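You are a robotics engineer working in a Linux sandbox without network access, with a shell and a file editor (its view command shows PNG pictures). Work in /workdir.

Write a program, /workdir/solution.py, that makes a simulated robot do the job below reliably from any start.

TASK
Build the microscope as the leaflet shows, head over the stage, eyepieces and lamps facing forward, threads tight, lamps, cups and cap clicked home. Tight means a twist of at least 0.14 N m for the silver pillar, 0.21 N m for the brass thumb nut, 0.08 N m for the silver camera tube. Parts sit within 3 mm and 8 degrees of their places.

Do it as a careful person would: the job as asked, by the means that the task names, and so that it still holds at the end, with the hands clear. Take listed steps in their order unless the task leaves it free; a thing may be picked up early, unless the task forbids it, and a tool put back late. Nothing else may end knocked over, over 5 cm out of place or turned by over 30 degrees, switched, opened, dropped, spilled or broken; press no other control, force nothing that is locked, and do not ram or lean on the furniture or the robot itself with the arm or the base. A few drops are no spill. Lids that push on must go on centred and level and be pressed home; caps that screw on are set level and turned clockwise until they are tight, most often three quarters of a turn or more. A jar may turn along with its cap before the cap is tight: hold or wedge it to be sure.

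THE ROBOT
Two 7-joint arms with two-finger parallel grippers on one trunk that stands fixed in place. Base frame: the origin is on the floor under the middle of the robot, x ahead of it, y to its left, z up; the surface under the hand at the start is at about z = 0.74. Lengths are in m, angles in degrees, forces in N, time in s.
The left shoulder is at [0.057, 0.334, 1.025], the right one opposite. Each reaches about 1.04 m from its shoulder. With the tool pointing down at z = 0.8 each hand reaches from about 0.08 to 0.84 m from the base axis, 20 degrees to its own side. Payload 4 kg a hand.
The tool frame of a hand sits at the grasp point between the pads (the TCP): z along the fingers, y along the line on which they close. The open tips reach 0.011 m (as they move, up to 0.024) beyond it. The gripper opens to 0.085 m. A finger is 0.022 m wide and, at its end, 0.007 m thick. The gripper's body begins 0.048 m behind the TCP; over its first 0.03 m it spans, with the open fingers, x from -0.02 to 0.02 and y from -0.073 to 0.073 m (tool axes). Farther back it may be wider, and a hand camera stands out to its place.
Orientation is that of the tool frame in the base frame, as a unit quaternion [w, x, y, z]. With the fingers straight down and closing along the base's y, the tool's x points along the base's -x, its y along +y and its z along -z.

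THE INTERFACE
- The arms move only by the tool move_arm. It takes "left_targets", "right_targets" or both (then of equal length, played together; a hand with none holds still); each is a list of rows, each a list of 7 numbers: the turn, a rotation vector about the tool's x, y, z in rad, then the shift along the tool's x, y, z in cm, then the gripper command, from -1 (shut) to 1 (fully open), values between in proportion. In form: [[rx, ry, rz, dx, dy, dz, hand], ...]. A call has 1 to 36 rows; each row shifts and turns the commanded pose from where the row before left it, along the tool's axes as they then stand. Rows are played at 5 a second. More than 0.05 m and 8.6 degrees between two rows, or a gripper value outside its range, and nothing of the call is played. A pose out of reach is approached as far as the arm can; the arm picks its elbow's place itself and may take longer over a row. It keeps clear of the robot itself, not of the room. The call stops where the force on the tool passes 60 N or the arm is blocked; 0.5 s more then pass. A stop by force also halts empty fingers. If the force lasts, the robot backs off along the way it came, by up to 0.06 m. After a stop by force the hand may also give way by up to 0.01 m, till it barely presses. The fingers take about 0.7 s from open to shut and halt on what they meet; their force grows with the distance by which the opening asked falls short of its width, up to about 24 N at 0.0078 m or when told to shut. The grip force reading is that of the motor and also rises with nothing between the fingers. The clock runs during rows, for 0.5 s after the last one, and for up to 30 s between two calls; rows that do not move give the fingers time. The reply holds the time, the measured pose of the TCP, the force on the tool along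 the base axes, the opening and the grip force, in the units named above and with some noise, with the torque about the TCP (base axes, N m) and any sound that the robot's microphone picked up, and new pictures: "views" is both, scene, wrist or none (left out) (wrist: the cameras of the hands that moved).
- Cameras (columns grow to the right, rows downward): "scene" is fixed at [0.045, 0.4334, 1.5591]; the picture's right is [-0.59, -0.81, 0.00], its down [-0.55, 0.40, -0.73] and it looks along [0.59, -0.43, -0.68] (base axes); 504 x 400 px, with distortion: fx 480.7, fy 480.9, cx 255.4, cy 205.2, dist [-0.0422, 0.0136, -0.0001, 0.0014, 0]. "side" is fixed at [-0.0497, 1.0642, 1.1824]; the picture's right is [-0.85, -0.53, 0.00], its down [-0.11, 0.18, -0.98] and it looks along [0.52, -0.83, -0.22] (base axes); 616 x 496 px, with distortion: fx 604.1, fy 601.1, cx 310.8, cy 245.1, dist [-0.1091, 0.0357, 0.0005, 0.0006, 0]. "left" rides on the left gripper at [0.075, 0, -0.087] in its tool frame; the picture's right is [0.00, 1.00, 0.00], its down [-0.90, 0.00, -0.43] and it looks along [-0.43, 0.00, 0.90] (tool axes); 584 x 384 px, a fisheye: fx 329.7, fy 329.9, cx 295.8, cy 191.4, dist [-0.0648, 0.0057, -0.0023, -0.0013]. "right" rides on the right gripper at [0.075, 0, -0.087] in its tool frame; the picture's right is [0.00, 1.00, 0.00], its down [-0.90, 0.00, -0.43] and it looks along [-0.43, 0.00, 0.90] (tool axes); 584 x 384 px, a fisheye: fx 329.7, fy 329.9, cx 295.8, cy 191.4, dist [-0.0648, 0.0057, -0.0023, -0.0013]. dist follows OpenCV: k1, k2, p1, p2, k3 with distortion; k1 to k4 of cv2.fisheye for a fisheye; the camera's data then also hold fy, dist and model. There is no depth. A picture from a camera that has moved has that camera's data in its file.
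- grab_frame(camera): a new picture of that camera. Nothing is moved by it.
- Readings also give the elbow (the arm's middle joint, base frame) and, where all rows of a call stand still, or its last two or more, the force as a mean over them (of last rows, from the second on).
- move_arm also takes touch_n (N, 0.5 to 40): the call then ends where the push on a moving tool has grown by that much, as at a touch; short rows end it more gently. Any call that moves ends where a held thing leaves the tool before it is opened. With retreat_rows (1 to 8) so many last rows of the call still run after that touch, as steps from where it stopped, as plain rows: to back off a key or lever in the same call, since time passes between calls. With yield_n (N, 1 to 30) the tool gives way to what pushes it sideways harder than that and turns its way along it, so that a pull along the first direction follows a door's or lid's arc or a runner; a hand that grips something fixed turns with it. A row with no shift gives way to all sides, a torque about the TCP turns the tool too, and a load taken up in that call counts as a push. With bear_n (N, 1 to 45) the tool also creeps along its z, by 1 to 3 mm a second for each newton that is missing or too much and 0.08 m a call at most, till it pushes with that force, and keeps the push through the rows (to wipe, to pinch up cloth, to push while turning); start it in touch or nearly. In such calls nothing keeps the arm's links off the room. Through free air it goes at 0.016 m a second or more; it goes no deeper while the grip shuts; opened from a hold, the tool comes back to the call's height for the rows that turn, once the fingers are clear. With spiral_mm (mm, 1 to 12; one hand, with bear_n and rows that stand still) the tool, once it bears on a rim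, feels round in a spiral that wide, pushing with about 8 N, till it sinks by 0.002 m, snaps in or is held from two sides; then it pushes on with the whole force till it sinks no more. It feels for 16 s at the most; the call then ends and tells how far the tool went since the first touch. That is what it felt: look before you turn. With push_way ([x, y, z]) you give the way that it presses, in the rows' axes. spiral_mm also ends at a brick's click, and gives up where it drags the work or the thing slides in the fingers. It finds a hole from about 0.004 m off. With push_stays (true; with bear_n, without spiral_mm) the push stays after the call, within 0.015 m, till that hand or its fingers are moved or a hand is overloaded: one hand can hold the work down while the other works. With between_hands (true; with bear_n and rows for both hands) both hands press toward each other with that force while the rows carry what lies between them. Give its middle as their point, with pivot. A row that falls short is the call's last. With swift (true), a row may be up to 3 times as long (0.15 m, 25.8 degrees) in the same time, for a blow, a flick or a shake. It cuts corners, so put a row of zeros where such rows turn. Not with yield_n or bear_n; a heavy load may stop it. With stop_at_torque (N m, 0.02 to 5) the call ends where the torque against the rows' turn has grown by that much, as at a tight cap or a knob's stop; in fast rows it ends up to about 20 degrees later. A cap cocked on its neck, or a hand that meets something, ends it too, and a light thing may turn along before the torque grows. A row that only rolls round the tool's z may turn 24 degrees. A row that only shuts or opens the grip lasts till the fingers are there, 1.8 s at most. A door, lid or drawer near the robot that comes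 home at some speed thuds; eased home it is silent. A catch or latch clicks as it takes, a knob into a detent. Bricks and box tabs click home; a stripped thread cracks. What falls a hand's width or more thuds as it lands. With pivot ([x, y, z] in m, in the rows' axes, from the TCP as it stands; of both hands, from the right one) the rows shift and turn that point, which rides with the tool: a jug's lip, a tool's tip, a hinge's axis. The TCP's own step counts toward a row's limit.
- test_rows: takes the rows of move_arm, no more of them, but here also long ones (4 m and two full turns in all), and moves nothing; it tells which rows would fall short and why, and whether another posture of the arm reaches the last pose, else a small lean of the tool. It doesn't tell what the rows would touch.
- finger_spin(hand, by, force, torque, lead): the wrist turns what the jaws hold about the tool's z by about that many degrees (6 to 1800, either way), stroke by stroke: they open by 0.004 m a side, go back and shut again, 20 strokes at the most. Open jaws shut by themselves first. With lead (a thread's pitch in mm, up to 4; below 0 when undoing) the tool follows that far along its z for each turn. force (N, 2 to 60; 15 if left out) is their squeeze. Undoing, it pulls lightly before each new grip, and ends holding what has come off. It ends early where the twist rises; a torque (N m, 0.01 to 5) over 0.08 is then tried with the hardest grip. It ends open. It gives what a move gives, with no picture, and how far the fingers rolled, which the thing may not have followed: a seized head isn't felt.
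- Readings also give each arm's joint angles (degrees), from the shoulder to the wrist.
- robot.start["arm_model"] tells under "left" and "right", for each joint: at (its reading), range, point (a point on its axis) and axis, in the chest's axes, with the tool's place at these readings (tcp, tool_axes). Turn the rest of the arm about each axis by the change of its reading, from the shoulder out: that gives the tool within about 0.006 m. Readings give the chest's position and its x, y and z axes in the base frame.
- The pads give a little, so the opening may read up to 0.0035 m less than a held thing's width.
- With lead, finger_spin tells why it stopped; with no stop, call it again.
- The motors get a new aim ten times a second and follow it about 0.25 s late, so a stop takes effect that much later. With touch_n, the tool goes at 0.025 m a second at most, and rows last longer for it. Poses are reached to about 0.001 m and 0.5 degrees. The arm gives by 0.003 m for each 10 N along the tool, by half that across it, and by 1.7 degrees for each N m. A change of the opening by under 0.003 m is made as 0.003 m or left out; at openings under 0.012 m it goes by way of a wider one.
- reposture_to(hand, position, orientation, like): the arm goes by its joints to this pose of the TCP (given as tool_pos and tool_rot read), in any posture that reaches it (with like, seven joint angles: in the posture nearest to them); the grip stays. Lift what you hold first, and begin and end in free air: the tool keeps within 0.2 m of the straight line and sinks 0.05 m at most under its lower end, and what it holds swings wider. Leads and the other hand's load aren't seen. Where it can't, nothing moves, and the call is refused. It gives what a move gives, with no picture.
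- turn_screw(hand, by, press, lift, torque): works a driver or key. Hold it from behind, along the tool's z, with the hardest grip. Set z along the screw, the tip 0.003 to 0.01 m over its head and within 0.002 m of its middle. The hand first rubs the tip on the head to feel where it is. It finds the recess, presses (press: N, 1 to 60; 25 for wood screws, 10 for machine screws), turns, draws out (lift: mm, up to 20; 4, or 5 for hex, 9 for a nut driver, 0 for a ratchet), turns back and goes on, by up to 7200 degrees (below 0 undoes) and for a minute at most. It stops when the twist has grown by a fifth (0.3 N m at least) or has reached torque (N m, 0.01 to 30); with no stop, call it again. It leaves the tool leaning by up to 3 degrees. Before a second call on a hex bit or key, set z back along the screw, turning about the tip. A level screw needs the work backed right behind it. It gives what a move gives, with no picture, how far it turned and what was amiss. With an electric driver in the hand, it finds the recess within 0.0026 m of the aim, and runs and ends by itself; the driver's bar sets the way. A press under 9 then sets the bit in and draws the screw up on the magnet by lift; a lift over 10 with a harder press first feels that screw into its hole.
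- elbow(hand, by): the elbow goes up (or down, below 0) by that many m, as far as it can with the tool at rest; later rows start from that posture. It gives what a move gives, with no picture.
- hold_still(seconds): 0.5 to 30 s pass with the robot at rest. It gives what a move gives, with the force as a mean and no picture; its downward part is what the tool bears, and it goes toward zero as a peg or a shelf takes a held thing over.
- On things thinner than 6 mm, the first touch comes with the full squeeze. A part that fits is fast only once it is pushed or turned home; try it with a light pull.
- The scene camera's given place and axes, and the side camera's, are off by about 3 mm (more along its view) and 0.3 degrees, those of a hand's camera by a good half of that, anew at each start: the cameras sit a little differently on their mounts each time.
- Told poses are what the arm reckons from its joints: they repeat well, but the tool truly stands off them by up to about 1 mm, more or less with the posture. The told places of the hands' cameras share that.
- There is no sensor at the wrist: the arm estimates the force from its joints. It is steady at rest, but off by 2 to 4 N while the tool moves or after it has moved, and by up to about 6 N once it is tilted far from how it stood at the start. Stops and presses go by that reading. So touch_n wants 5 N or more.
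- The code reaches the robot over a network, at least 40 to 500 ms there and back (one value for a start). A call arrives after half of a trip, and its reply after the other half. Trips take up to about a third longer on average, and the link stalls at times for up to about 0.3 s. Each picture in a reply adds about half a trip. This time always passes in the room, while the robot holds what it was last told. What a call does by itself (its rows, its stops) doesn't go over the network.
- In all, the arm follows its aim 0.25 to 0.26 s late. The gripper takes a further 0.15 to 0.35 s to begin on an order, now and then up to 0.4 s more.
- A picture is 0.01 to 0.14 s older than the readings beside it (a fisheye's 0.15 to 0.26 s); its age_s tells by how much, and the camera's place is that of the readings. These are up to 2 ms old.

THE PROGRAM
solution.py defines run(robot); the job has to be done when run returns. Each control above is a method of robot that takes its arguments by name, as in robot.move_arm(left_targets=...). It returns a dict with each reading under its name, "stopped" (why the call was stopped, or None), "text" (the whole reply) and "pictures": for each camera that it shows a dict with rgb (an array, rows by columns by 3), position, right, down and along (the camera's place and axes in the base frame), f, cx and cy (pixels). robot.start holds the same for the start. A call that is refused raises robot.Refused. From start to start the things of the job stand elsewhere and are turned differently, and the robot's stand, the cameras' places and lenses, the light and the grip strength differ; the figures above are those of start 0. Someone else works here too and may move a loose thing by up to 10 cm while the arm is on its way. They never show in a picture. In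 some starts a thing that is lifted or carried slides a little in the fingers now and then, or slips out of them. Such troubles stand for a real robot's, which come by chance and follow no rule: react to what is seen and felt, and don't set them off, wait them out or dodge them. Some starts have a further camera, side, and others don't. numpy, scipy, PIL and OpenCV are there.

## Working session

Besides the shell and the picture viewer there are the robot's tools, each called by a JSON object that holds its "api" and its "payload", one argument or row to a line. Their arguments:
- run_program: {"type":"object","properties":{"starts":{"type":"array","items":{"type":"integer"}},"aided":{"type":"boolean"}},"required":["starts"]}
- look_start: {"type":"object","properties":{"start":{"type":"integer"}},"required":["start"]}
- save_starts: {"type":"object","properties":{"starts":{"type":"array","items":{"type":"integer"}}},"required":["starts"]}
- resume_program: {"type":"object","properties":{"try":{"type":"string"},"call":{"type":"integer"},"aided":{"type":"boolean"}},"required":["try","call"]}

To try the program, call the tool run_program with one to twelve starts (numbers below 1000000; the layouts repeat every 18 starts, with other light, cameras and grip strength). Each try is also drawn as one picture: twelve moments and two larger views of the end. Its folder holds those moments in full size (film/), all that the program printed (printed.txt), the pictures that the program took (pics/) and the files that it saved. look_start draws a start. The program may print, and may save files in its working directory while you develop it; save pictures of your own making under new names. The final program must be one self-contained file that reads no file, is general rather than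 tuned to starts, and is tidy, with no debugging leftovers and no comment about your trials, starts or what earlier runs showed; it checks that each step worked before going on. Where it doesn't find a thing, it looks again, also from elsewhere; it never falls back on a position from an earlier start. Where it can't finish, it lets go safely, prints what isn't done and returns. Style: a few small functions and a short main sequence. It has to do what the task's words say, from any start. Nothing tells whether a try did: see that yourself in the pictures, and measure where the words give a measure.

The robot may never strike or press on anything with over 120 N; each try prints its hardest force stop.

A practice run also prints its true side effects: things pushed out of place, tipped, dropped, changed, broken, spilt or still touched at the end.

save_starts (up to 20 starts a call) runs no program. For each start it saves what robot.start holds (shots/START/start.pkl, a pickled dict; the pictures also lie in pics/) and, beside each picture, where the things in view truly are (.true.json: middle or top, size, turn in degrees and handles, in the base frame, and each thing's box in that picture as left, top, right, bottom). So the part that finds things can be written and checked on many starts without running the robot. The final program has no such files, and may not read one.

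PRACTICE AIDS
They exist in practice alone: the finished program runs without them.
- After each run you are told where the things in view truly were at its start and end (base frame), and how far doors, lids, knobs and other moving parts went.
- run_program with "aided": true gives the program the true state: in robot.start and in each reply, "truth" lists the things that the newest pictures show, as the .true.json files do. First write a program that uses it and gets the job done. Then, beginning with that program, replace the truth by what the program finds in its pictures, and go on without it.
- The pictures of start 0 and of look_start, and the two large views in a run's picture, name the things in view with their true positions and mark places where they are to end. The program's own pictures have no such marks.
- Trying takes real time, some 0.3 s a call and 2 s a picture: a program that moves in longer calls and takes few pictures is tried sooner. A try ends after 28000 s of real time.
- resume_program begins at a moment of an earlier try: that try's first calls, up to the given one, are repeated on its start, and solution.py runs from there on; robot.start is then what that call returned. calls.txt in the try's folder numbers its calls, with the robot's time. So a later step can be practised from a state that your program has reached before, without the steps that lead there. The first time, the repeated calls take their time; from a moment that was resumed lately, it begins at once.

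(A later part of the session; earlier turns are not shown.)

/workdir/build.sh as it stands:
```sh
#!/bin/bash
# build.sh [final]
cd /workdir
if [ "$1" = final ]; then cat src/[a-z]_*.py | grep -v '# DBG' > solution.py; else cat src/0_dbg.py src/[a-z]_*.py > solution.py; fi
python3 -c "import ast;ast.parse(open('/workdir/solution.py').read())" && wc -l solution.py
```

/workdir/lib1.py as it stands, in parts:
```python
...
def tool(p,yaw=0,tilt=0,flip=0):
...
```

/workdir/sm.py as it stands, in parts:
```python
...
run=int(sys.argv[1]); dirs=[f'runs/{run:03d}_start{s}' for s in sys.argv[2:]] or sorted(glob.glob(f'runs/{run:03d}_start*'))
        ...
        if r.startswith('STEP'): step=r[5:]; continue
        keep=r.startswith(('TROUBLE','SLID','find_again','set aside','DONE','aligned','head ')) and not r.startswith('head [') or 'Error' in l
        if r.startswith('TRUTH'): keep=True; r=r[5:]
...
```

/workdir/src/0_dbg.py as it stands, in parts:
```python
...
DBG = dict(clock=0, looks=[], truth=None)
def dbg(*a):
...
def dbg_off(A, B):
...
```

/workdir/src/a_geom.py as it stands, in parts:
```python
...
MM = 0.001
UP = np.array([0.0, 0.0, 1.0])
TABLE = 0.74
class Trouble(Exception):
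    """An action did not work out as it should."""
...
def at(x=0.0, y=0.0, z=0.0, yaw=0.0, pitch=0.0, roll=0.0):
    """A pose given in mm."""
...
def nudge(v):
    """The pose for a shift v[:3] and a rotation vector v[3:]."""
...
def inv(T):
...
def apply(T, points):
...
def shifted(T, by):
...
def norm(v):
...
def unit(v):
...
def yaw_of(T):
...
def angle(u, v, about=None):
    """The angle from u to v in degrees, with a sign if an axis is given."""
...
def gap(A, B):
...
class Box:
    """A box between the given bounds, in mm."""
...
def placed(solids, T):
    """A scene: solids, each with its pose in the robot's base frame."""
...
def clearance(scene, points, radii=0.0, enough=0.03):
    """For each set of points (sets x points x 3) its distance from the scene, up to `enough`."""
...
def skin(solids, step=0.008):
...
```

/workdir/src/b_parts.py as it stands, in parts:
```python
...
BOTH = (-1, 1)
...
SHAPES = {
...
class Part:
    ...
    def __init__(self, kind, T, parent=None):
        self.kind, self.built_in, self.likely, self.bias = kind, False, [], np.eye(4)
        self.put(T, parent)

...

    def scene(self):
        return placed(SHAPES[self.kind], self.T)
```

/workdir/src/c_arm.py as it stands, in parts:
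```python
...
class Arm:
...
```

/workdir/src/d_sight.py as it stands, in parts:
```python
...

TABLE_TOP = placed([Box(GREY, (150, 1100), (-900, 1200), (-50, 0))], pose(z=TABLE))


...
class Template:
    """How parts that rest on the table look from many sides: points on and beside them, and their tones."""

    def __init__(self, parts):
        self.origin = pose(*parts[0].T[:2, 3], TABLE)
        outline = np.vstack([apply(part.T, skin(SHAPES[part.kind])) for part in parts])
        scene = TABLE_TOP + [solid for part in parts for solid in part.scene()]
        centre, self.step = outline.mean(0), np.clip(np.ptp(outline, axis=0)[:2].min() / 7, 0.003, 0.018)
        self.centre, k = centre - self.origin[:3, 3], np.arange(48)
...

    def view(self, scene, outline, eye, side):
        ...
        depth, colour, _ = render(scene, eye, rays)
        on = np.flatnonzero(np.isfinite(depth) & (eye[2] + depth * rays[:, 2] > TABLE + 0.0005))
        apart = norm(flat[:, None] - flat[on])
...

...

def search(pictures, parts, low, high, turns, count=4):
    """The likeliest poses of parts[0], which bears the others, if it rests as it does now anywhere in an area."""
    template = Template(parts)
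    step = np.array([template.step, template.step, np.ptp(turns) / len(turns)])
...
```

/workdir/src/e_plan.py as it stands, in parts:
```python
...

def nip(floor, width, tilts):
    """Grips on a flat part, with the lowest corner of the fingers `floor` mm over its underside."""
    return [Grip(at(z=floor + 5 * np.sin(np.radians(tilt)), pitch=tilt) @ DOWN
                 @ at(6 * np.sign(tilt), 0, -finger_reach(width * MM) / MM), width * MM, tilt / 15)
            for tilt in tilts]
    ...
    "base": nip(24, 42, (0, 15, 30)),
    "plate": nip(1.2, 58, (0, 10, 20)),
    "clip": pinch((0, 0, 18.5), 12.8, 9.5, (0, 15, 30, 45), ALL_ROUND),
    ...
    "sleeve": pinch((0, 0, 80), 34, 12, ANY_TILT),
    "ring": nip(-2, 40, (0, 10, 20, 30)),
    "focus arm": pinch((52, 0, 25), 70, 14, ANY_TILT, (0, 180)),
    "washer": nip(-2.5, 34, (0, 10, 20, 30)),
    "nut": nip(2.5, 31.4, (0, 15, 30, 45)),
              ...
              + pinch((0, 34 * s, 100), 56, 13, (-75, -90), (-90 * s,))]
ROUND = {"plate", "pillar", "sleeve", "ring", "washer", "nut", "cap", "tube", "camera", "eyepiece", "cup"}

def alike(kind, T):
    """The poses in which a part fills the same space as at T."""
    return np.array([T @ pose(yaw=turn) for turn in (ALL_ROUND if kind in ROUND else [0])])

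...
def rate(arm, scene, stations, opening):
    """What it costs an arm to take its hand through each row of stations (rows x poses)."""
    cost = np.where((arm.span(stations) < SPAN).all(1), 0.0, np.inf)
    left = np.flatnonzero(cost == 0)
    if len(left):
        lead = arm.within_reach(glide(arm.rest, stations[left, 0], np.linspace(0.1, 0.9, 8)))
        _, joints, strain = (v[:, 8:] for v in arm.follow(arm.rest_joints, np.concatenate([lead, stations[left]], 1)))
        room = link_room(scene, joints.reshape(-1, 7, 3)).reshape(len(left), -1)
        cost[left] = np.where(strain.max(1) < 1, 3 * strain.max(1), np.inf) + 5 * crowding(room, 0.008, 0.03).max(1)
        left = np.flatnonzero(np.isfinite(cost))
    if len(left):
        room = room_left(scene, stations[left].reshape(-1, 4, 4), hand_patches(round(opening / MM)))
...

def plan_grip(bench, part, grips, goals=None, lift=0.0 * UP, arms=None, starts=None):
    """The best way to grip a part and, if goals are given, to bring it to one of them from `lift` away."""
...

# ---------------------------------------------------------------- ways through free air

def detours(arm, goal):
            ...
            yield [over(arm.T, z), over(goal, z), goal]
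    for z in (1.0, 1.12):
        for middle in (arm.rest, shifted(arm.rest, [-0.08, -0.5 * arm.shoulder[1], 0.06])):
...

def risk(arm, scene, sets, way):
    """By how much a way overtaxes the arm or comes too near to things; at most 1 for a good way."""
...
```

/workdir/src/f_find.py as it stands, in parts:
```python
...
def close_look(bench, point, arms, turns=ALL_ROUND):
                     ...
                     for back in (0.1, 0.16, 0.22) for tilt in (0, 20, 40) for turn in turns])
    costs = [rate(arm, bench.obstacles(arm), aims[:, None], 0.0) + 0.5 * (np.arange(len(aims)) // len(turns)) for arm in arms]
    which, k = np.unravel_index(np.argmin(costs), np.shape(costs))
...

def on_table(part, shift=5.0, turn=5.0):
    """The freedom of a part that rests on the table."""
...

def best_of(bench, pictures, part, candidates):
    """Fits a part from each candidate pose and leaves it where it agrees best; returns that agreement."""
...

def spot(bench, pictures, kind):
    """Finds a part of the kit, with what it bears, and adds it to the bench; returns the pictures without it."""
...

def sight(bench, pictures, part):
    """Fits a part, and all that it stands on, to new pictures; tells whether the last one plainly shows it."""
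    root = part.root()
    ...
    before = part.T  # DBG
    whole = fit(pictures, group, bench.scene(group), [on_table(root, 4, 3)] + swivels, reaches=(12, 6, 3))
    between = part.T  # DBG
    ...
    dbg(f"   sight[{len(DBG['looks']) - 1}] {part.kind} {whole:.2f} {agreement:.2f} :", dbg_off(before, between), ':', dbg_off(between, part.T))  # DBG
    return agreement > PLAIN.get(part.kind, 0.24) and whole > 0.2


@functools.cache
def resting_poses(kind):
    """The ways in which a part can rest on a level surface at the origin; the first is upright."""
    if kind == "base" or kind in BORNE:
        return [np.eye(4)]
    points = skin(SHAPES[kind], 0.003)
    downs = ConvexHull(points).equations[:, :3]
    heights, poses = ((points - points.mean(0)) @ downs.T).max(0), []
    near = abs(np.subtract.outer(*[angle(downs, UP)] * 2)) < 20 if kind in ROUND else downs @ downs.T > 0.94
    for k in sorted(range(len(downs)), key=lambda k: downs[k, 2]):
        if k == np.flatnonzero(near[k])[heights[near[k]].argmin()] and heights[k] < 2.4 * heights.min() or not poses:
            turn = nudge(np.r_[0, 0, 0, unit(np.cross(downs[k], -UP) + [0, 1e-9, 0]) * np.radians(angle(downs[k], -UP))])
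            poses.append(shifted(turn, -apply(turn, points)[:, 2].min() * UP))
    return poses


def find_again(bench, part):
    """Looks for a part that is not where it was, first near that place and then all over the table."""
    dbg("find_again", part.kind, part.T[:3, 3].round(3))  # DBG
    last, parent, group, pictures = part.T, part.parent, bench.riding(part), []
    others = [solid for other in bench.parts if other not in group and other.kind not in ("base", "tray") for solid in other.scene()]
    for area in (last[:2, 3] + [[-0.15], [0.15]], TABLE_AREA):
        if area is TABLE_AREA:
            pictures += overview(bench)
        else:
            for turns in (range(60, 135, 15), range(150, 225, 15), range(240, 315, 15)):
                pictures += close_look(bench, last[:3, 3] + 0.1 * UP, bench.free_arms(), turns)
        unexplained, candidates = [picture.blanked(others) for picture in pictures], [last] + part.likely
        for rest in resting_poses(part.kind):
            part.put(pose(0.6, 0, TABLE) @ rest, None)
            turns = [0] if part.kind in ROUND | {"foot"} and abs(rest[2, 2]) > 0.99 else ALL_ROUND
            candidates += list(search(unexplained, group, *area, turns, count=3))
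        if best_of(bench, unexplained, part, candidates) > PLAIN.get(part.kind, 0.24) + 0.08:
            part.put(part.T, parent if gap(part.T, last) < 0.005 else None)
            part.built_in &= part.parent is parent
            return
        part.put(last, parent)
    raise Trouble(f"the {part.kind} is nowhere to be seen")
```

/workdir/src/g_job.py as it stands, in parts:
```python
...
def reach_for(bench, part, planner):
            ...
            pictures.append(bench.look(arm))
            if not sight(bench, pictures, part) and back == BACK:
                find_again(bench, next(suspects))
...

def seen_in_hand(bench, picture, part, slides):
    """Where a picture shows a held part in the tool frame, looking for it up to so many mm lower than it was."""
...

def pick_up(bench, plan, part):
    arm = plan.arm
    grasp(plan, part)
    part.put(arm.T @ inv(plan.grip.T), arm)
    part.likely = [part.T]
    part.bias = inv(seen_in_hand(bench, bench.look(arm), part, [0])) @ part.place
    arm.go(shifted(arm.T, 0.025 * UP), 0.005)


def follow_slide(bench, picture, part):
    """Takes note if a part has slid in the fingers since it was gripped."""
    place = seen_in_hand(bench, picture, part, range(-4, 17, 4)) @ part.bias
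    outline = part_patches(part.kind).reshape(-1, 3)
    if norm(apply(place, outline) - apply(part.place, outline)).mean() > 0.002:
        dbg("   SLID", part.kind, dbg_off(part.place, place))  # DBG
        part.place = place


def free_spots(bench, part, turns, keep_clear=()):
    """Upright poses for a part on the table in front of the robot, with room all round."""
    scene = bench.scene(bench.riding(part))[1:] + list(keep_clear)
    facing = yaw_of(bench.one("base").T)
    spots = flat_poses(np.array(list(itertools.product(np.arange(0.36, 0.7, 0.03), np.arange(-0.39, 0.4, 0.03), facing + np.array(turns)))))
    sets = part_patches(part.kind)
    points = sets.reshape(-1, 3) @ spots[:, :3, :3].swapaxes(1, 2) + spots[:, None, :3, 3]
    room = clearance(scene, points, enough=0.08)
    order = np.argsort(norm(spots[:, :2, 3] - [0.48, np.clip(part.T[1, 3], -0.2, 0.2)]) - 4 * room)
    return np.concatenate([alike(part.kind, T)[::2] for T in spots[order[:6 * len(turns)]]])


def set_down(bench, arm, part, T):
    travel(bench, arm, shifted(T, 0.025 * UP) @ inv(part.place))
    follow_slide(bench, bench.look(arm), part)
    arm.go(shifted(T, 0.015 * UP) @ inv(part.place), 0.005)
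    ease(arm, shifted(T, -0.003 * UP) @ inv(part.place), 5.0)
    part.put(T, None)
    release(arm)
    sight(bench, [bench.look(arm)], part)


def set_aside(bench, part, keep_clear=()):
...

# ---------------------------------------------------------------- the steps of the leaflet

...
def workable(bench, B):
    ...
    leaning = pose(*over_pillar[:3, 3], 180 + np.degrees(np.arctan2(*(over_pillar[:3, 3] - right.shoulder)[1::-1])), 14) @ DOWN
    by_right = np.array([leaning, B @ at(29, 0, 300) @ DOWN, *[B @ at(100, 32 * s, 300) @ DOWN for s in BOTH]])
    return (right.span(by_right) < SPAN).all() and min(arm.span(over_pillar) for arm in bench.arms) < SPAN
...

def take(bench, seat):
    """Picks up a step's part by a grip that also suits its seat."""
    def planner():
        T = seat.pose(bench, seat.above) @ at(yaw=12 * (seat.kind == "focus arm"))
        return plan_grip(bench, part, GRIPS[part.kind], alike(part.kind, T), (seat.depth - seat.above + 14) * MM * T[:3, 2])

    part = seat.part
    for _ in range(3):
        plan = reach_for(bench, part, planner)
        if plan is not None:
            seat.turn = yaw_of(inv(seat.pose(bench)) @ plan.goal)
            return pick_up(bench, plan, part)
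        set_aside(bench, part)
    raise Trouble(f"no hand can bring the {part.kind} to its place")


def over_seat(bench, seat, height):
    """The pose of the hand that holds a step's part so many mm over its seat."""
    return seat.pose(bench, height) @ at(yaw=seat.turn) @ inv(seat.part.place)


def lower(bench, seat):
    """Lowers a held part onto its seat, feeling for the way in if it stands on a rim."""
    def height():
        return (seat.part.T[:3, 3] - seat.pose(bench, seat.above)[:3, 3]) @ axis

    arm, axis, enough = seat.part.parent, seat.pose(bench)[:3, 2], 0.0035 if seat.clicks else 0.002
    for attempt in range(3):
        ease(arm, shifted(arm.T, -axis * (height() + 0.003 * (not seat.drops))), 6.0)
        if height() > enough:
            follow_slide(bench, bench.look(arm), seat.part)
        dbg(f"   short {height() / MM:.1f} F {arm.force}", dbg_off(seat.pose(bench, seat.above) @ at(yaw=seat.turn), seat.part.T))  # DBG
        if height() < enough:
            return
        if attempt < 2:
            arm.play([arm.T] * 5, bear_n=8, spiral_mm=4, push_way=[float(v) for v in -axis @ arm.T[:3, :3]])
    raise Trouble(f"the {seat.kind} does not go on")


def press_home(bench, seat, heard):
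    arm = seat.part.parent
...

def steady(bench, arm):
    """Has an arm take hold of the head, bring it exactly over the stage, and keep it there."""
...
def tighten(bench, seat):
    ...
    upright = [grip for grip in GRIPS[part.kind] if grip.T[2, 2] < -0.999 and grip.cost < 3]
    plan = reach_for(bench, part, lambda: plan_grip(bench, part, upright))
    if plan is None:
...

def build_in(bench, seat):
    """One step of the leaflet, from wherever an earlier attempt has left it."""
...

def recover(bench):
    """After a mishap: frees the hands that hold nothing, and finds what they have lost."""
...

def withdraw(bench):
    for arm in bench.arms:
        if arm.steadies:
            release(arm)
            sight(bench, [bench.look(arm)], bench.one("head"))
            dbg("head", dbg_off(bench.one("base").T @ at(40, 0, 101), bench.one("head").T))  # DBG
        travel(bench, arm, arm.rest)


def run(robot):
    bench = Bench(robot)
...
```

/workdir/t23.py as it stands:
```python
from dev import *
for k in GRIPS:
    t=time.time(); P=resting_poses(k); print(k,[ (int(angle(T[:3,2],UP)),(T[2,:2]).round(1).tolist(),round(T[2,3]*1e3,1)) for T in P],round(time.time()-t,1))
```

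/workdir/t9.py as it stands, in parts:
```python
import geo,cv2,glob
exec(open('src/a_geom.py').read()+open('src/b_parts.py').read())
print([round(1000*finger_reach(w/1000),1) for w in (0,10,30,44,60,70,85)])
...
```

```bash
cd /workdir && python3 - <<'EOF'
# ---------------- parts
s=open('src/b_parts.py').read()
s=s.replace("self.kind, self.built_in, self.likely, self.bias = kind, False, [], np.eye(4)\n",
"""self.kind, self.built_in = kind, False
        self.likely = []  # poses in which it may have come to rest if it slipped from the hand
        self.bias, self.plainness = np.eye(4), 0.0  # how the hand's camera saw it when it was gripped
""")
s=s.replace('''    def scene(self):''','''    def tilt(self):
        return angle(self.T[:3, 2], UP)

    def scene(self):''')
open('src/b_parts.py','w').write(s)

# ---------------- sight
s=open('src/d_sight.py').read()
s=s.replace('''TABLE_TOP = placed([Box(GREY, (150, 1100), (-900, 1200), (-50, 0))], pose(z=TABLE))
''','''def surface(level, colour):
    return placed([Box(colour, (150, 1100), (-900, 1200), (-50, 0))], pose(z=level))


TABLE_TOP = surface(TABLE, GREY)
''')
s=s.replace('''    """How parts that rest on the table look from many sides: points on and beside them, and their tones."""

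    def __init__(self, parts):
        self.origin = pose(*parts[0].T[:2, 3], TABLE)
''','''    """How parts that rest on a surface look from many sides: points on and beside them, and their tones."""

    def __init__(self, parts, ground):
        self.origin, self.level = pose(*parts[0].T[:2, 3], TABLE), ground[0][1][2, 3]
''')
s=s.replace("scene = TABLE_TOP + [solid for part in parts for solid in part.scene()]\n        centre","scene = ground + [solid for part in parts for solid in part.scene()]\n        centre")
s=s.replace("rays[:, 2] > TABLE + 0.0005","rays[:, 2] > self.level + 0.0005")
s=s.replace("def search(pictures, parts, low, high, turns, count=4):","def search(pictures, parts, low, high, turns, count=4, ground=TABLE_TOP):").replace("template = Template(parts)","template = Template(parts, ground)")
open('src/d_sight.py','w').write(s)

# ---------------- plan
s=open('src/e_plan.py').read()
s=s.replace('"plate": nip(1.2, 58, (0, 10, 20)),','"plate": nip(1.2, 58, (0, 10, 20)),')
s=s.replace('"ring": nip(-2, 40, (0, 10, 20, 30)),','"ring": nip(-2, 40, (0, 10, 20, 30)) + nip(0.7, 40, (0, 10), cost=3),')
s=s.replace('"washer": nip(-2.5, 34, (0, 10, 20, 30)),','"washer": nip(-2.5, 34, (0, 10, 20, 30)) + nip(0.5, 34, (0, 10), cost=3),')
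s=s.replace("def nip(floor, width, tilts):","def nip(floor, width, tilts, cost=0.0):").replace("width * MM, tilt / 15)","width * MM, cost + tilt / 15)")
s=s.replace('''"focus arm": pinch((52, 0, 25), 70, 14, ANY_TILT, (0, 180)),''','''"focus arm": pinch((52, 0, 25), 70, 14, (*ANY_TILT, 105, 120), (0, 180)),''')
s=s.replace('''ROUND = {''','''# By these round stretches (from, to and width in mm) a part is taken when it has fallen over.
STRETCHES = {"clip": (15.3, 22, 12.8), "pillar": (60, 95, 25), "lamp": (0, 26, 22), "sleeve": (30, 95, 34),
             "nut": (3, 14, 31.4), "cap": (0, 13, 15.8), "head": (52, 90, 62), "tube": (10, 48, 29),
             "camera": (23, 52, 43.6), "eyepiece": (20, 44, 28.8), "cup": (0, 15.7, 36)}
ROUND = {''')
s=s.replace('''@functools.cache
def hand_patches''','''def grips_for(part):
    """The grips to try on a part; on one that has fallen over, all that come from above with level fingers."""
    if part.tilt() < 30 or part.kind not in STRETCHES:
        return GRIPS[part.kind]
    (low, high, width), outline = STRETCHES[part.kind], skin(SHAPES[part.kind], 0.003)
    floor, reach, grips = apply(part.T, outline)[:, 2].min(), finger_reach(width * MM), []
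    level = np.degrees(np.arctan2(part.T[2, 1], part.T[2, 0])) * (part.kind not in ROUND)
    for z, beyond in itertools.product(np.linspace(low, high, 5), (-2, 0.5, 3, 6, 10)):
        for grip in pinch((0, 0, z), width, beyond, range(-150, 151, 15), (level, level + 180)):
            tool, (x, _, depth) = part.T @ grip.T, apply(inv(grip.T), np.outer(np.arange(low, high), UP) * MM).T
            padded = np.arange(low, high)[(abs(x) < 0.011) & (depth < reach - 0.001) & (depth > reach - 0.03)]
            corner = apply(tool, [[s * 0.011, 0, reach] for s in BOTH])[:, 2].min()
            if len(padded) >= 4 and tool[2, 2] < -0.4 and corner > floor + 0.0005:
                cost = 12 / len(padded) + abs(padded.mean() - outline[:, 2].mean() / MM) / 25 + 2 / (3 + beyond)
                grips.append(Grip(grip.T, grip.width, cost))
    return grips + GRIPS[part.kind]


@functools.cache
def hand_patches''')
s=s.replace('''        _, joints, strain = (v[:, 8:] for''','''        q, joints, strain = (v[:, 8:] for''')
s=s.replace('''        left = np.flatnonzero(np.isfinite(cost))
''','''        cost[left] += 0.5 * (q[..., :3:2] ** 2).sum(2).max(1)
        left = np.flatnonzero(np.isfinite(cost))
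''')
s=s.replace('''    cost = np.where((arm.span(stations) < SPAN).all(1), 0.0, np.inf)
''','''    wrist_up = (stations @ pose(z=-0.14))[..., 2, 3] > TABLE + 0.04
    cost = np.where(((arm.span(stations) < SPAN) & wrist_up).all(1), 0.0, np.inf)
''')
a=s.index("def plan_grip("); b=s.index("# ---------------------------------------------------------------- ways")
s=s[:a]+'''def plan_grip(bench, part, grips, goals=None, lift=0.0 * UP, arms=None):
    """The best way to grip a part and, if goals are given, to bring it to one of them from `lift` away."""
    starts, plans = alike(part.kind, part.T), []
    for arm in arms or bench.free_arms():
        scene = bench.obstacles(arm, [part])
        taking = rate_grips(arm, scene, grips, starts, (0.0 if goals is None else 0.025) * UP)
        good = np.flatnonzero(np.isfinite(taking.min(1)))
        if len(good):
            chosen = [grips[k] for k in good]
            giving = np.zeros((len(good), 1)) if goals is None else rate_grips(arm, scene, chosen, goals, lift)
            cost = fitting(part.kind, chosen) + taking[good].min(1) + giving.min(1)
            k = cost.argmin()
            goal = None if goals is None else goals[giving[k].argmin()]
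            plans.append(Plan(cost[k], arm, chosen[k], starts[taking[good[k]].argmin()], goal))
    return min((plan for plan in plans if np.isfinite(plan.cost)), default=None)


'''+s[b:]
s=s.replace('''    """The poses in which a part fills the same space as at T."""
    return np.array([T @ pose(yaw=turn) for turn in (ALL_ROUND if kind in ROUND else [0])])''','''    """Poses in which a part fills the same space as at T."""
    turns = [0] if kind not in ROUND else ALL_ROUND if abs(T[2, 2]) > 0.7 else [0, 180]
    return np.array([T @ pose(yaw=turn) for turn in turns])''')
a=s.index("    for z in (1.0, 1.12):"); b=s.index("def risk(")
s=s[:a]+'''    chance = np.random.default_rng(0)
    for _ in range(40):
        z = chance.uniform(0.9, 1.15)
        first, last = (over(T @ pose(z=-chance.uniform(0, 0.08)), chance.uniform(0.75, z)) for T in (arm.T, goal))
        middle = glide(first, np.array([last, arm.rest]), [chance.uniform()])[chance.integers(2), 0]
        yield [first, over(shifted(middle, chance.normal(0, 0.06, 3)), z), last, goal]


'''+s[b:]
open('src/e_plan.py','w').write(s)

# ---------------- find
s=open('src/f_find.py').read()
a=s.index("def best_of("); b=s.index("def spot(")
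s=s[:a]+'''def best_of(bench, pictures, part, candidates, play=freedom((5, 5, 0), (0, 0, 5))):
    """Fits a part from each candidate pose and leaves it where it agrees best; returns that agreement."""
    group, results = bench.riding(part), []
    around, outline = bench.scene(group), part_patches(part.kind).reshape(-1, 3)
    for T in candidates:
        part.put(T, part.parent)
        near = sorted((p for p in pictures if p.shows(apply(T, outline)).mean() > 0.12), key=lambda p: norm(p.eye - T[:3, 3]))
        free = [(part, pose(*apply(T, outline.mean(0))), play)]
        results.append((fit(near[:4], group, around, free, reaches=(10, 5)) if near else 0.0, part.T))
    agreement, T = max(results, key=lambda result: result[0])
    part.put(T, part.parent)
    dbg(f"   {part.kind} {T[:3, 3].round(3)} {yaw_of(T):.0f} tilt {angle(T[:3, 2], UP):.0f}", np.round(sorted(r[0] for r in results)[::-1][:3], 2))  # DBG
    return agreement


'''+s[b:]
s=s.replace("[on_table(root, 4, 3)] + swivels","[on_table(root, *(2, 1) if root.built_in else (4, 3))] + swivels")
s=s.replace('''def sight(bench, pictures, part):
    """Fits a part, and all that it stands on, to new pictures; tells whether the last one plainly shows it."""''','''def sight(bench, pictures, part):
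    """Fits a part, and all that it stands on, to new pictures; tells whether these and the part itself are there."""''')
s=s.replace('''    return agreement > PLAIN.get(part.kind, 0.24) and whole > 0.2''','''    return whole > (0.25 if root.built_in else 0.15), agreement > PLAIN.get(part.kind, 0.24)''')
a=s.index("@functools.cache\ndef resting_poses")
s=s[:a]+'''@functools.cache
def resting_poses(kind):
    """The poses in which a part can rest on a level surface at the origin, from upright to upside down."""
    if kind not in STRETCHES and kind != "focus arm":
        return [np.eye(4)]
    points = skin(SHAPES[kind], 0.002)
    hull, poses = ConvexHull(points), []
    for down in sorted(hull.equations[:, :3], key=lambda down: down[2]):
        down = np.r_[norm(down[:2]), 0, down[2]] if kind in ROUND else down
        T = nudge(np.r_[0, 0, 0, unit(np.cross(down, -UP) + [0, 1e-9, 0]) * np.radians(angle(down, -UP))])
        corners = apply(T, points[hull.vertices] - points.mean(0))
        rocked = min(-apply(pose(yaw=-turn) @ pose(pitch=5) @ pose(yaw=turn), corners)[:, 2].min()
                     for turn in ((0, 180) if kind in ROUND else range(0, 360, 45)))
        if rocked > -corners[:, 2].min() and all(angle(T[2, :3], other[2, :3]) > 12 for other in poses):
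            poses.append(shifted(T, -apply(T, points)[:, 2].min() * UP))
    return poses


def places_to_try(bench, pictures, part, area):
    """Likely poses of a part in an area, resting in any way on the table, on the tray or on the base."""
    group, candidates, grounds = bench.riding(part), [], [(area, TABLE_TOP)]
    for bearer in (bench.one("tray"), bench.one("base")) if len(group) == 1 and part.kind != "base" else ():
        board = SHAPES[bearer.kind][0]
        corners = apply(bearer.T, skin([board]))[:, :2]
        shared = np.array([np.maximum(corners.min(0), area[0]), np.minimum(corners.max(0), area[1])])
        grounds += [(shared, surface(TABLE + board.high[2], board.colour))] * int((shared[0] < shared[1]).all())
    for (where, ground), rest in itertools.product(grounds, resting_poses(part.kind)):
        part.put(pose(0.6, 0, ground[0][1][2, 3]) @ rest, None)
        turns = [0] if part.kind in ROUND | {"foot"} and abs(rest[2, 2]) > 0.99 else ALL_ROUND
        candidates += list(search(pictures, group, *where, turns, 2, ground))
    return candidates


def find_again(bench, part):
    """Looks for a part that is not where it was, first near that place and then all over the table."""
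    dbg("find_again", part.kind, part.T[:3, 3].round(3))  # DBG
    last, parent, group, pictures = part.T, part.parent, bench.riding(part), []
    others = [solid for other in bench.parts if other not in group and other.kind not in ("base", "tray")
              for solid in other.scene()]
    for area in (last[:2, 3] + [[-0.17], [0.17]], TABLE_AREA):
        pictures += overview(bench) if area is TABLE_AREA else look_around(bench, last[:3, 3] + 0.1 * UP)
        unexplained = [picture.blanked(others) for picture in pictures]
        candidates = [last] + part.likely + places_to_try(bench, unexplained, part, area)
        if best_of(bench, unexplained, part, candidates) > 0.7 * PLAIN.get(part.kind, 0.24):
            near = look_around(bench, apply(part.T, part_patches(part.kind).mean((0, 1))))
            if settle(bench, near or pictures, part) > PLAIN.get(part.kind, 0.24):
                part.put(part.T, parent if gap(part.T, last) < 0.005 else None)
                part.built_in &= part.parent is parent
                return
        part.put(last, parent)
    raise Trouble(f"the {part.kind} is nowhere to be seen")


def settle(bench, pictures, part):
    """Works out from close pictures how a part rests, or how it leans on something; returns the agreement."""
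    middle = apply(part.T, part_patches(part.kind).mean((0, 1)))
    candidates = [part.T] + places_to_try(bench, pictures, part, middle[:2] + [[-0.04], [0.04]])
    resting, T = best_of(bench, pictures, part, candidates), part.T
    if len(bench.riding(part)) == 1 and part.kind != "base":
        raised = [shifted(T, z * UP) for z in (0, 0.004, 0.008)]
        leaning = best_of(bench, pictures, part, raised, freedom((3, 3, 4), (10, 10, 5)))
        if leaning > 1.15 * resting + 0.03:
            return leaning
    part.put(T, None)
    return resting
'''
s=s.replace('''def on_table(''','''def look_around(bench, point):
    """Pictures of a point from up to three sides."""
    return [picture for first in (60, 150, 240) for picture in close_look(bench, point, bench.free_arms(), range(first, first + 75, 15))]


def on_table(''')
s=s.replace('''    costs = [rate(arm''','''    costs = [rate(arm''')
open('src/f_find.py','w').write(s)
EOF
sed -i 's/for k in GRIPS:/for k in STRETCHES.keys()|{"focus arm"}:/; s/round(T\[2,3\]\*1e3,1))/int(T[2,3]*1e3))/' t23.py; python3 t23.py
```

```text
pillar [(0, [0.0, 0.0], 0), (87, [-1.0, 0.0], 12)] 0.1
focus arm [(0, [0.0, 0.0], 0), (54, [0.1, -0.8], 18), (54, [0.1, 0.8], 18), (87, [-0.0, -1.0], 34), (87, [-0.0, 1.0], 34), (150, [-0.0, 0.5], 54), (150, [-0.0, -0.5], 54), (176, [-0.0, -0.0], 51)] 0.8
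eyepiece [(0, [0.0, 0.0], 0), (89, [-1.0, 0.0], 14), (179, [-0.0, 0.0], 50)] 0.2
lamp [(76, [-1.0, 0.1], 10), (76, [-1.0, -0.1], 10), (76, [-0.9, -0.4], 10), (76, [-0.9, 0.4], 10), (78, [-0.8, -0.6], 10), (78, [-0.8, 0.6], 10), (89, [-0.1, -1.0], 11), (89, [-0.1, 1.0], 11), (96, [0.4, -0.9], 14), (96, [0.4, 0.9], 14), (99, [0.7, -0.7], 15), (99, [0.7, 0.7], 15), (100, [0.9, 0.4], 16), (100, [0.9, -0.4], 16), (100, [1.0, 0.0], 16)] 0.2
cap [(0, [0.0, 0.0], 0), (89, [-1.0, 0.0], 7), (179, [-0.0, 0.0], 16)] 0.0
nut [(0, [0.0, 0.0], 0), (87, [-1.0, 0.0], 15), (179, [-0.0, 0.0], 14)] 0.1
tube [(0, [0.0, 0.0], 0), (88, [-1.0, 0.0], 14), (179, [-0.0, 0.0], 48)] 0.1
sleeve [(0, [0.0, 0.0], 0), (88, [-1.0, 0.0], 16), (179, [-0.0, 0.0], 95)] 0.1
camera [(0, [0.0, 0.0], 0), (88, [-1.0, 0.0], 21), (177, [-0.0, 0.0], 52)] 0.2
head [(0, [0.0, 0.0], 0), (70, [-0.5, -0.8], 22), (70, [-0.5, 0.8], 22), (70, [0.5, -0.8], 22), (70, [0.5, 0.8], 22), (75, [-0.0, 1.0], 23), (75, [-0.0, -1.0], 23), (75, [-0.9, 0.4], 23), (75, [-0.9, -0.4], 23), (78, [-1.0, -0.2], 23), (78, [-1.0, 0.2], 23), (80, [-1.0, 0.0], 23), (89, [1.0, 0.0], 30), (144, [-0.6, 0.0], 140)] 0.3
cup [(0, [0.0, 0.0], 0), (74, [-1.0, 0.0], 15), (179, [-0.0, 0.0], 15)] 0.1
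clip [(23, [-0.4, 0.0], 12), (83, [1.0, -0.0], 4), (83, [-0.0, -1.0], 4), (83, [-0.0, 1.0], 4), (138, [-0.3, -0.6], 20), (138, [-0.3, 0.6], 20), (154, [-0.3, 0.3], 22), (154, [-0.3, -0.3], 22), (158, [-0.4, 0.0], 22)] 0.1
```

```bash
cd /workdir && python3 - <<'EOF'
s=open('src/f_find.py').read()
a=s.index("    points = skin(SHAPES[kind], 0.002)\n    hull"); b=s.index("def places_to_try")
s=s[:a]+'''    points = skin(SHAPES[kind], 0.002)
    hull, poses = ConvexHull(points), []
    rocking = np.array([(pose(yaw=turn) @ pose(pitch=2))[:3, 2] for turn in ([0, 180] if kind in ROUND else ALL_ROUND)])
    for down in sorted(hull.equations[:, :3], key=lambda down: down[2]):
        down = np.r_[norm(down[:2]), 0, down[2]] if kind in ROUND else down
        T = nudge(np.r_[0, 0, 0, unit(np.cross(down, -UP) + [0, 1e-9, 0]) * np.radians(angle(down, -UP))])
        corners = apply(T, points[hull.vertices] - points.mean(0))
        stable = (corners @ rocking.T).min(0).max() < corners[:, 2].min()
        if stable and all(angle(T[2, :3], other[2, :3]) > 12 for other in poses):
            poses.append(shifted(T, -apply(T, points)[:, 2].min() * UP))
    return poses


'''+s[b:]
open('src/f_find.py','w').write(s)

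s=open('src/g_job.py').read()
s=s.replace("            if not sight(bench, pictures, part) and back == BACK:","            if not all(sight(bench, pictures, part)) and back == BACK:")
a=s.index("def seen_in_hand("); b=s.index("# ---------------------------------------------------------------- the steps")
s=s[:a]+'''def pick_up(bench, plan, part):
    arm = plan.arm
    grasp(plan, part)
    part.put(arm.T @ inv(plan.grip.T), arm)
    part.likely, gripped = [part.T], part.place
    free = [(part, arm.T, freedom((1, 0.3, 1), (0.3, 1, 0.3)))]
    part.plainness = fit([bench.look(arm)], [part], bench.scene([part]), free, reaches=(6, 3))
    part.bias, part.place = inv(gripped) @ part.place, gripped
    arm.go(shifted(arm.T, 0.025 * UP), 0.005)
    dbg_drop(arm, part)  # DBG


def follow_slide(bench, picture, part):
    """Takes note if a picture plainly shows that a held part has slid down in the fingers."""
    def agreement(slide):
        part.put(shifted(T, slide) @ part.bias, arm)
        return fit([picture], [part], around, [(part, arm.T, freedom((0.4, 0.1, 0.4), (0, 0.5, 0)))], reaches=(3,))

    arm, T, around = part.parent, part.T, bench.scene([part])
    slides = [length * MM * way for way in (-UP, -T[:3, 2], arm.T[:3, 2]) for length in np.arange(3, 14, 1.5)]
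    still, slid = agreement(0 * UP), [0.0]
    if still < 0.45 * part.plainness:
        slid = [agreement(slide) for slide in slides]
    plain = max(slid) > max(0.6 * part.plainness, 2.5 * still, 0.15)
    dbg(f"   {'SLID' if plain else 'in hand'}[{len(DBG['looks']) - 1}] {part.plainness:.2f} {still:.2f} {max(slid):.2f}", (slides[np.argmax(slid)] / MM).round() if plain else '', f"w {arm.width / MM:.1f}")  # DBG
    part.put(shifted(T, slides[np.argmax(slid)] * plain), arm)


def free_spots(bench, part, rest, turns, keep_clear=()):
    """Poses for a part that rests in a given way on the table in front of the robot, with room all round."""
    scene = bench.scene(bench.riding(part))[1:] + list(keep_clear)
    facing = yaw_of(bench.one("base").T) + np.array(turns)
    spots = flat_poses(np.array(list(itertools.product(np.arange(0.36, 0.7, 0.03), np.arange(-0.39, 0.4, 0.03), facing)))) @ rest
    room = clearance(scene, np.array([apply(T, part_patches(part.kind).reshape(-1, 3)[::3]) for T in spots]), enough=0.08)
    wanted = [0.48, 0.2 if part.kind in ("head", "focus arm") and part.T[1, 3] > -0.1 else -0.2]
    order = np.argsort(norm(spots[:, :2, 3] - wanted) - 4 * room)
    return np.concatenate([alike(part.kind, T) for T in spots[order[:5 * len(turns)]]])


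def set_down(bench, part, T):
    arm = part.parent
    travel(bench, arm, shifted(T, 0.025 * UP) @ inv(part.place))
    follow_slide(bench, bench.look(arm), part)
    arm.go(shifted(T, 0.014 * UP) @ inv(part.place), 0.005)
    ease(arm, shifted(T, -0.003 * UP) @ inv(part.place), 5.0)
    part.put(T, None)
    release(arm)
    sight(bench, [bench.look(arm)], part)


def set_aside(bench, part, keep_clear=()):
    """Moves a part to a free spot where it is easy to take, and stands it up as far as one grip allows."""
    def planner():
        grips = grips_for(part)
        for rest in resting_poses(part.kind):
            for turns in ([0], range(45, 360, 45))[:1 if part.kind in ROUND and abs(rest[2, 2]) > 0.99 else 2]:
                plan = plan_grip(bench, part, grips, free_spots(bench, part, rest, turns, keep_clear), 0.025 * UP)
                if plan is not None:
                    return plan

    dbg("set aside", part.kind)  # DBG
    plan = reach_for(bench, part, planner)
    if plan is None:
        raise Trouble(f"no hand can take the {part.kind} where it is")
    pick_up(bench, plan, part)
    set_down(bench, part, plan.goal)


def put_back(bench, part):
    """Stands a held part on a free spot, if the grip on it allows that."""
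    arm = part.parent
    grip, spots = Grip(inv(part.place), arm.width, 0), free_spots(bench, part, resting_poses(part.kind)[0], range(0, 360, 90))
    cost = rate_grips(arm, bench.obstacles(arm), [grip], spots, 0.025 * UP)[0]
    if np.isfinite(cost.min()):
        set_down(bench, part, spots[cost.argmin()])


'''+s[b:]
s=s.replace("B @ at(29, 0, 300) @ DOWN","B @ at(29, 0, 328) @ DOWN")
a=s.index("def take("); b=s.index("def steady(")
s=s[:a]+'''def take(bench, seat):
    """Picks up a step's part by a grip that also suits its seat; tells whether there was such a grip."""
    def planner():
        T = seat.pose(bench, seat.above) @ at(yaw=12 * (seat.kind == "focus arm"))
        return plan_grip(bench, part, grips_for(part), alike(part.kind, T), (seat.depth - seat.above + 14) * MM * T[:3, 2])

    part = seat.part
    plan = reach_for(bench, part, planner)
    if plan is not None:
        seat.turn = yaw_of(inv(seat.pose(bench)) @ plan.goal)
        pick_up(bench, plan, part)
    return plan is not None


def over_seat(bench, seat, height):
    """The pose of the hand that holds a step's part so many mm over its seat."""
    return seat.pose(bench, height) @ at(yaw=seat.turn) @ inv(seat.part.place)


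def height_of(bench, seat):
    """How many mm a step's part is short of where it is to be let go."""
    return (inv(seat.pose(bench, seat.above)) @ seat.part.T)[2, 3] / MM


def lower(bench, seat):
    """Lowers a held part until it is well past the rim of its seat, feeling round for the way in if need be."""
    arm, axis = seat.part.parent, seat.pose(bench)[:3, 2]
    inside = np.clip(seat.depth - seat.above - 5, 3.5 if seat.clicks else 2, 12)
    for spiral in (4, 6, None):
        ease(arm, shifted(arm.T, -axis * (height_of(bench, seat) + 3 * (not seat.drops)) * MM), 6.0)
        if height_of(bench, seat) > inside:
            follow_slide(bench, bench.look(arm), seat.part)
        dbg(f"   short {height_of(bench, seat):.1f}", dbg_off(seat.pose(bench, seat.above) @ at(yaw=seat.turn), seat.part.T))  # DBG
        if height_of(bench, seat) < inside:
            return
        if spiral:
            arm.play([arm.T] * 5, bear_n=8, spiral_mm=spiral, push_way=[float(v) for v in -axis @ arm.T[:3, :3]])
    if not seat.clicks or height_of(bench, seat) > 15:
        raise Trouble(f"the {seat.kind} does not go on")


def press_home(bench, seat, heard):
    arm = seat.part.parent
    for force in (10, 15, 20, 26):
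        if arm.clicks == heard:
            ease(arm, shifted(arm.T, -0.012 * seat.pose(bench)[:3, 2]), force, 0.001)
            dbg(f"   press {force} F {arm.force}", dbg_off(seat.pose(bench) @ at(yaw=seat.turn), seat.part.T))  # DBG
    if arm.clicks == heard:
        raise Trouble(f"the {seat.kind} does not click")


def put_on(bench, seat):
    """Brings a held part over its seat, lets it down there and lets go."""
    part, arm, bearer = seat.part, seat.part.parent, bench.one(seat.bearer)
    travel(bench, arm, over_seat(bench, seat, seat.depth + 14))
    picture, heard = bench.look(arm), arm.clicks
    follow_slide(bench, picture, part)
    if not sight(bench, [picture], bearer)[0]:
        put_back(bench, part)
        find_again(bench, bench.one("base"))
        raise Trouble("the base is not where it was")
    home = seat.pose(bench, seat.above * (not seat.drops)) @ at(yaw=seat.turn)
    part.likely.append(home)
    arm.go(over_seat(bench, seat, seat.depth + 9), 0.005, exact=True)
    try:
        lower(bench, seat)
        if seat.clicks:
            press_home(bench, seat, heard)
    except Trouble:
        arm.go(over_seat(bench, seat, seat.depth + 14), 0.005)
        put_back(bench, part)
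        raise
    stuck = [part.T] * int(height_of(bench, seat) > 3 and not seat.clicks)
    part.put(home, bearer)
    release(arm)
    picture = bench.look(arm)
    if stuck:
        best_of(bench, [picture], part, [home] + stuck, freedom((0.3, 0.3, 0.5), (0, 0, 2)))
        if gap(part.T, home) > 0.003:
            raise Trouble(f"the {part.kind} is stuck")
    part.built_in = True
    sight(bench, [picture], part)
    dbg("  seated", dbg_off(seat.pose(bench), part.T))  # DBG


'''+s[b:]
a=s.index("def build_in("); b=s.index("def recover(")
s=s[:a]+'''def let_go_of_head(bench):
    for arm in bench.arms:
        if arm.steadies:
            release(arm)
            sight(bench, [bench.look(arm)], bench.one("head"))
            dbg("head", dbg_off(bench.one("base").T @ at(40, 0, 101), bench.one("head").T))  # DBG


def build_in(bench, seat):
    """One step of the leaflet, from wherever an earlier attempt has left it."""
    dbg("STEP", seat.kind)  # DBG
    part = seat.part = seat.part or next(part for part in bench.all(seat.kind) if not part.built_in)
    for _ in range(4):
        if seat.steady:
            steady(bench, bench.arms[1])
        if part.built_in or part.parent in bench.arms or take(bench, seat):
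            break
        let_go_of_head(bench)
        set_aside(bench, part)
    else:
        raise Trouble(f"no hand can bring the {part.kind} to its place")
    if not part.built_in:
        put_on(bench, seat)
    if seat.lead:
        tighten(bench, seat)
    if seat.kind in ("clip", "lamp"):
        align(bench, seat)


'''+s[b:]
a=s.index("def withdraw("); b=s.index("def run(")
s=s[:a]+'''def withdraw(bench):
    let_go_of_head(bench)
    for arm in bench.arms:
        travel(bench, arm, arm.rest)


'''+s[b:]
s=s.replace("plan = reach_for(bench, part, lambda: plan_grip(bench, part, upright))","plan = reach_for(bench, part, lambda: plan_grip(bench, part, upright))")
open('src/g_job.py','w').write(s)
s=open('src/0_dbg.py').read()
s+='''DROP = []
def dbg_drop(arm, part):
    if part.kind in DROP and not getattr(part, 'dbg_dropped', 0):
        part.dbg_dropped = 1; r = np.random.default_rng(int(DBG['clock'] * 10))
        h = r.uniform(0.0, 0.04); dbg('DROP', part.kind, round(h / MM + 25))
        arm.go(shifted(arm.T, h * UP) @ pose(pitch=r.uniform(-5, 5), roll=r.uniform(-8, 8)))
        held, arm.held_width, arm.opening = arm.held_width, 0, min(arm.width + 0.01, OPEN)
        arm.play([shifted(arm.T, np.r_[r.normal(0, 0.002, 2), 0.004] * k) for k in range(1, 5)])
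        arm.held_width, arm.opening = held, 0
        arm.play([arm.T]); arm.play([arm.T] * 3)
'''
open('src/0_dbg.py','w').write(s)
EOF
python3 t23.py; ./build.sh; sed -i "s/'DONE','aligned'/'DONE','DROP','aligned'/" sm.py
```

```text
eyepiece [(0, [0.0, 0.0], 0), (89, [-1.0, 0.0], 14), (179, [-0.0, 0.0], 50)] 0.1
focus arm [(0, [0.0, 0.0], 0), (54, [0.1, -0.8], 18), (54, [0.1, 0.8], 18), (89, [-0.0, -1.0], 35), (89, [-0.0, 1.0], 35), (89, [1.0, 0.0], 21), (177, [-0.0, 0.0], 50)] 0.3
cap [(0, [0.0, 0.0], 0), (89, [-1.0, 0.0], 7), (179, [-0.0, 0.0], 16)] 0.0
head [(0, [0.0, 0.0], 0), (75, [-0.0, 1.0], 23), (75, [-0.0, -1.0], 23), (80, [-1.0, 0.0], 23), (89, [1.0, 0.0], 30), (144, [-0.6, 0.0], 140)] 0.2
cup [(0, [0.0, 0.0], 0), (75, [-1.0, 0.0], 15), (179, [-0.0, 0.0], 15)] 0.1
pillar [(0, [0.0, 0.0], 0), (89, [-1.0, 0.0], 12), (179, [-0.0, 0.0], 178)] 0.0
nut [(0, [0.0, 0.0], 0), (89, [-1.0, 0.0], 15), (179, [-0.0, 0.0], 14)] 0.0
camera [(0, [0.0, 0.0], 0), (61, [-0.9, 0.0], 9), (89, [-1.0, 0.0], 21), (179, [-0.0, 0.0], 52)] 0.1
sleeve [(0, [0.0, 0.0], 0), (89, [-1.0, 0.0], 16), (179, [-0.0, 0.0], 95)] 0.0
clip [(23, [-0.4, 0.0], 12), (83, [1.0, -0.0], 4), (83, [-0.0, -1.0], 4), (83, [-0.0, 1.0], 4), (147, [-0.3, 0.4], 21), (147, [-0.3, -0.4], 21), (156, [-0.4, 0.2], 22), (156, [-0.4, -0.2], 22)] 0.0
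tube [(0, [0.0, 0.0], 0), (89, [-1.0, 0.0], 14), (179, [-0.0, 0.0], 48)] 0.0
lamp [(76, [-1.0, 0.1], 10), (76, [-1.0, -0.1], 10), (76, [-0.9, -0.4], 10), (76, [-0.9, 0.4], 10), (79, [-0.7, 0.7], 10), (79, [-0.7, -0.7], 10), (89, [-0.1, -1.0], 11), (89, [-0.1, 1.0], 11), (96, [0.4, -0.9], 14), (96, [0.4, 0.9], 14), (99, [0.7, -0.7], 15), (99, [0.7, 0.7], 15), (100, [1.0, 0.0], 16)] 0.0
1676 solution.py
```

```bash
cd /workdir && python3 - <<'EOF'
s=open('src/g_job.py').read()
s=s.replace('''    arm = part.parent
    grip, spots = Grip(inv(part.place), arm.width, 0), free_spots(bench, part, resting_poses(part.kind)[0], range(0, 360, 90))
''','''    arm = part.parent
    grip, spots = Grip(inv(part.place), arm.width, 0), free_spots(bench, part, np.eye(4), range(0, 360, 90))
''').replace("    if np.isfinite(cost.min()):\n        set_down","    if np.isfinite(cost.min()) and part.kind not in (\"clip\", \"lamp\"):\n        set_down")
open('src/g_job.py','w').write(s)
EOF
./build.sh
```

```text
1676 solution.py
```

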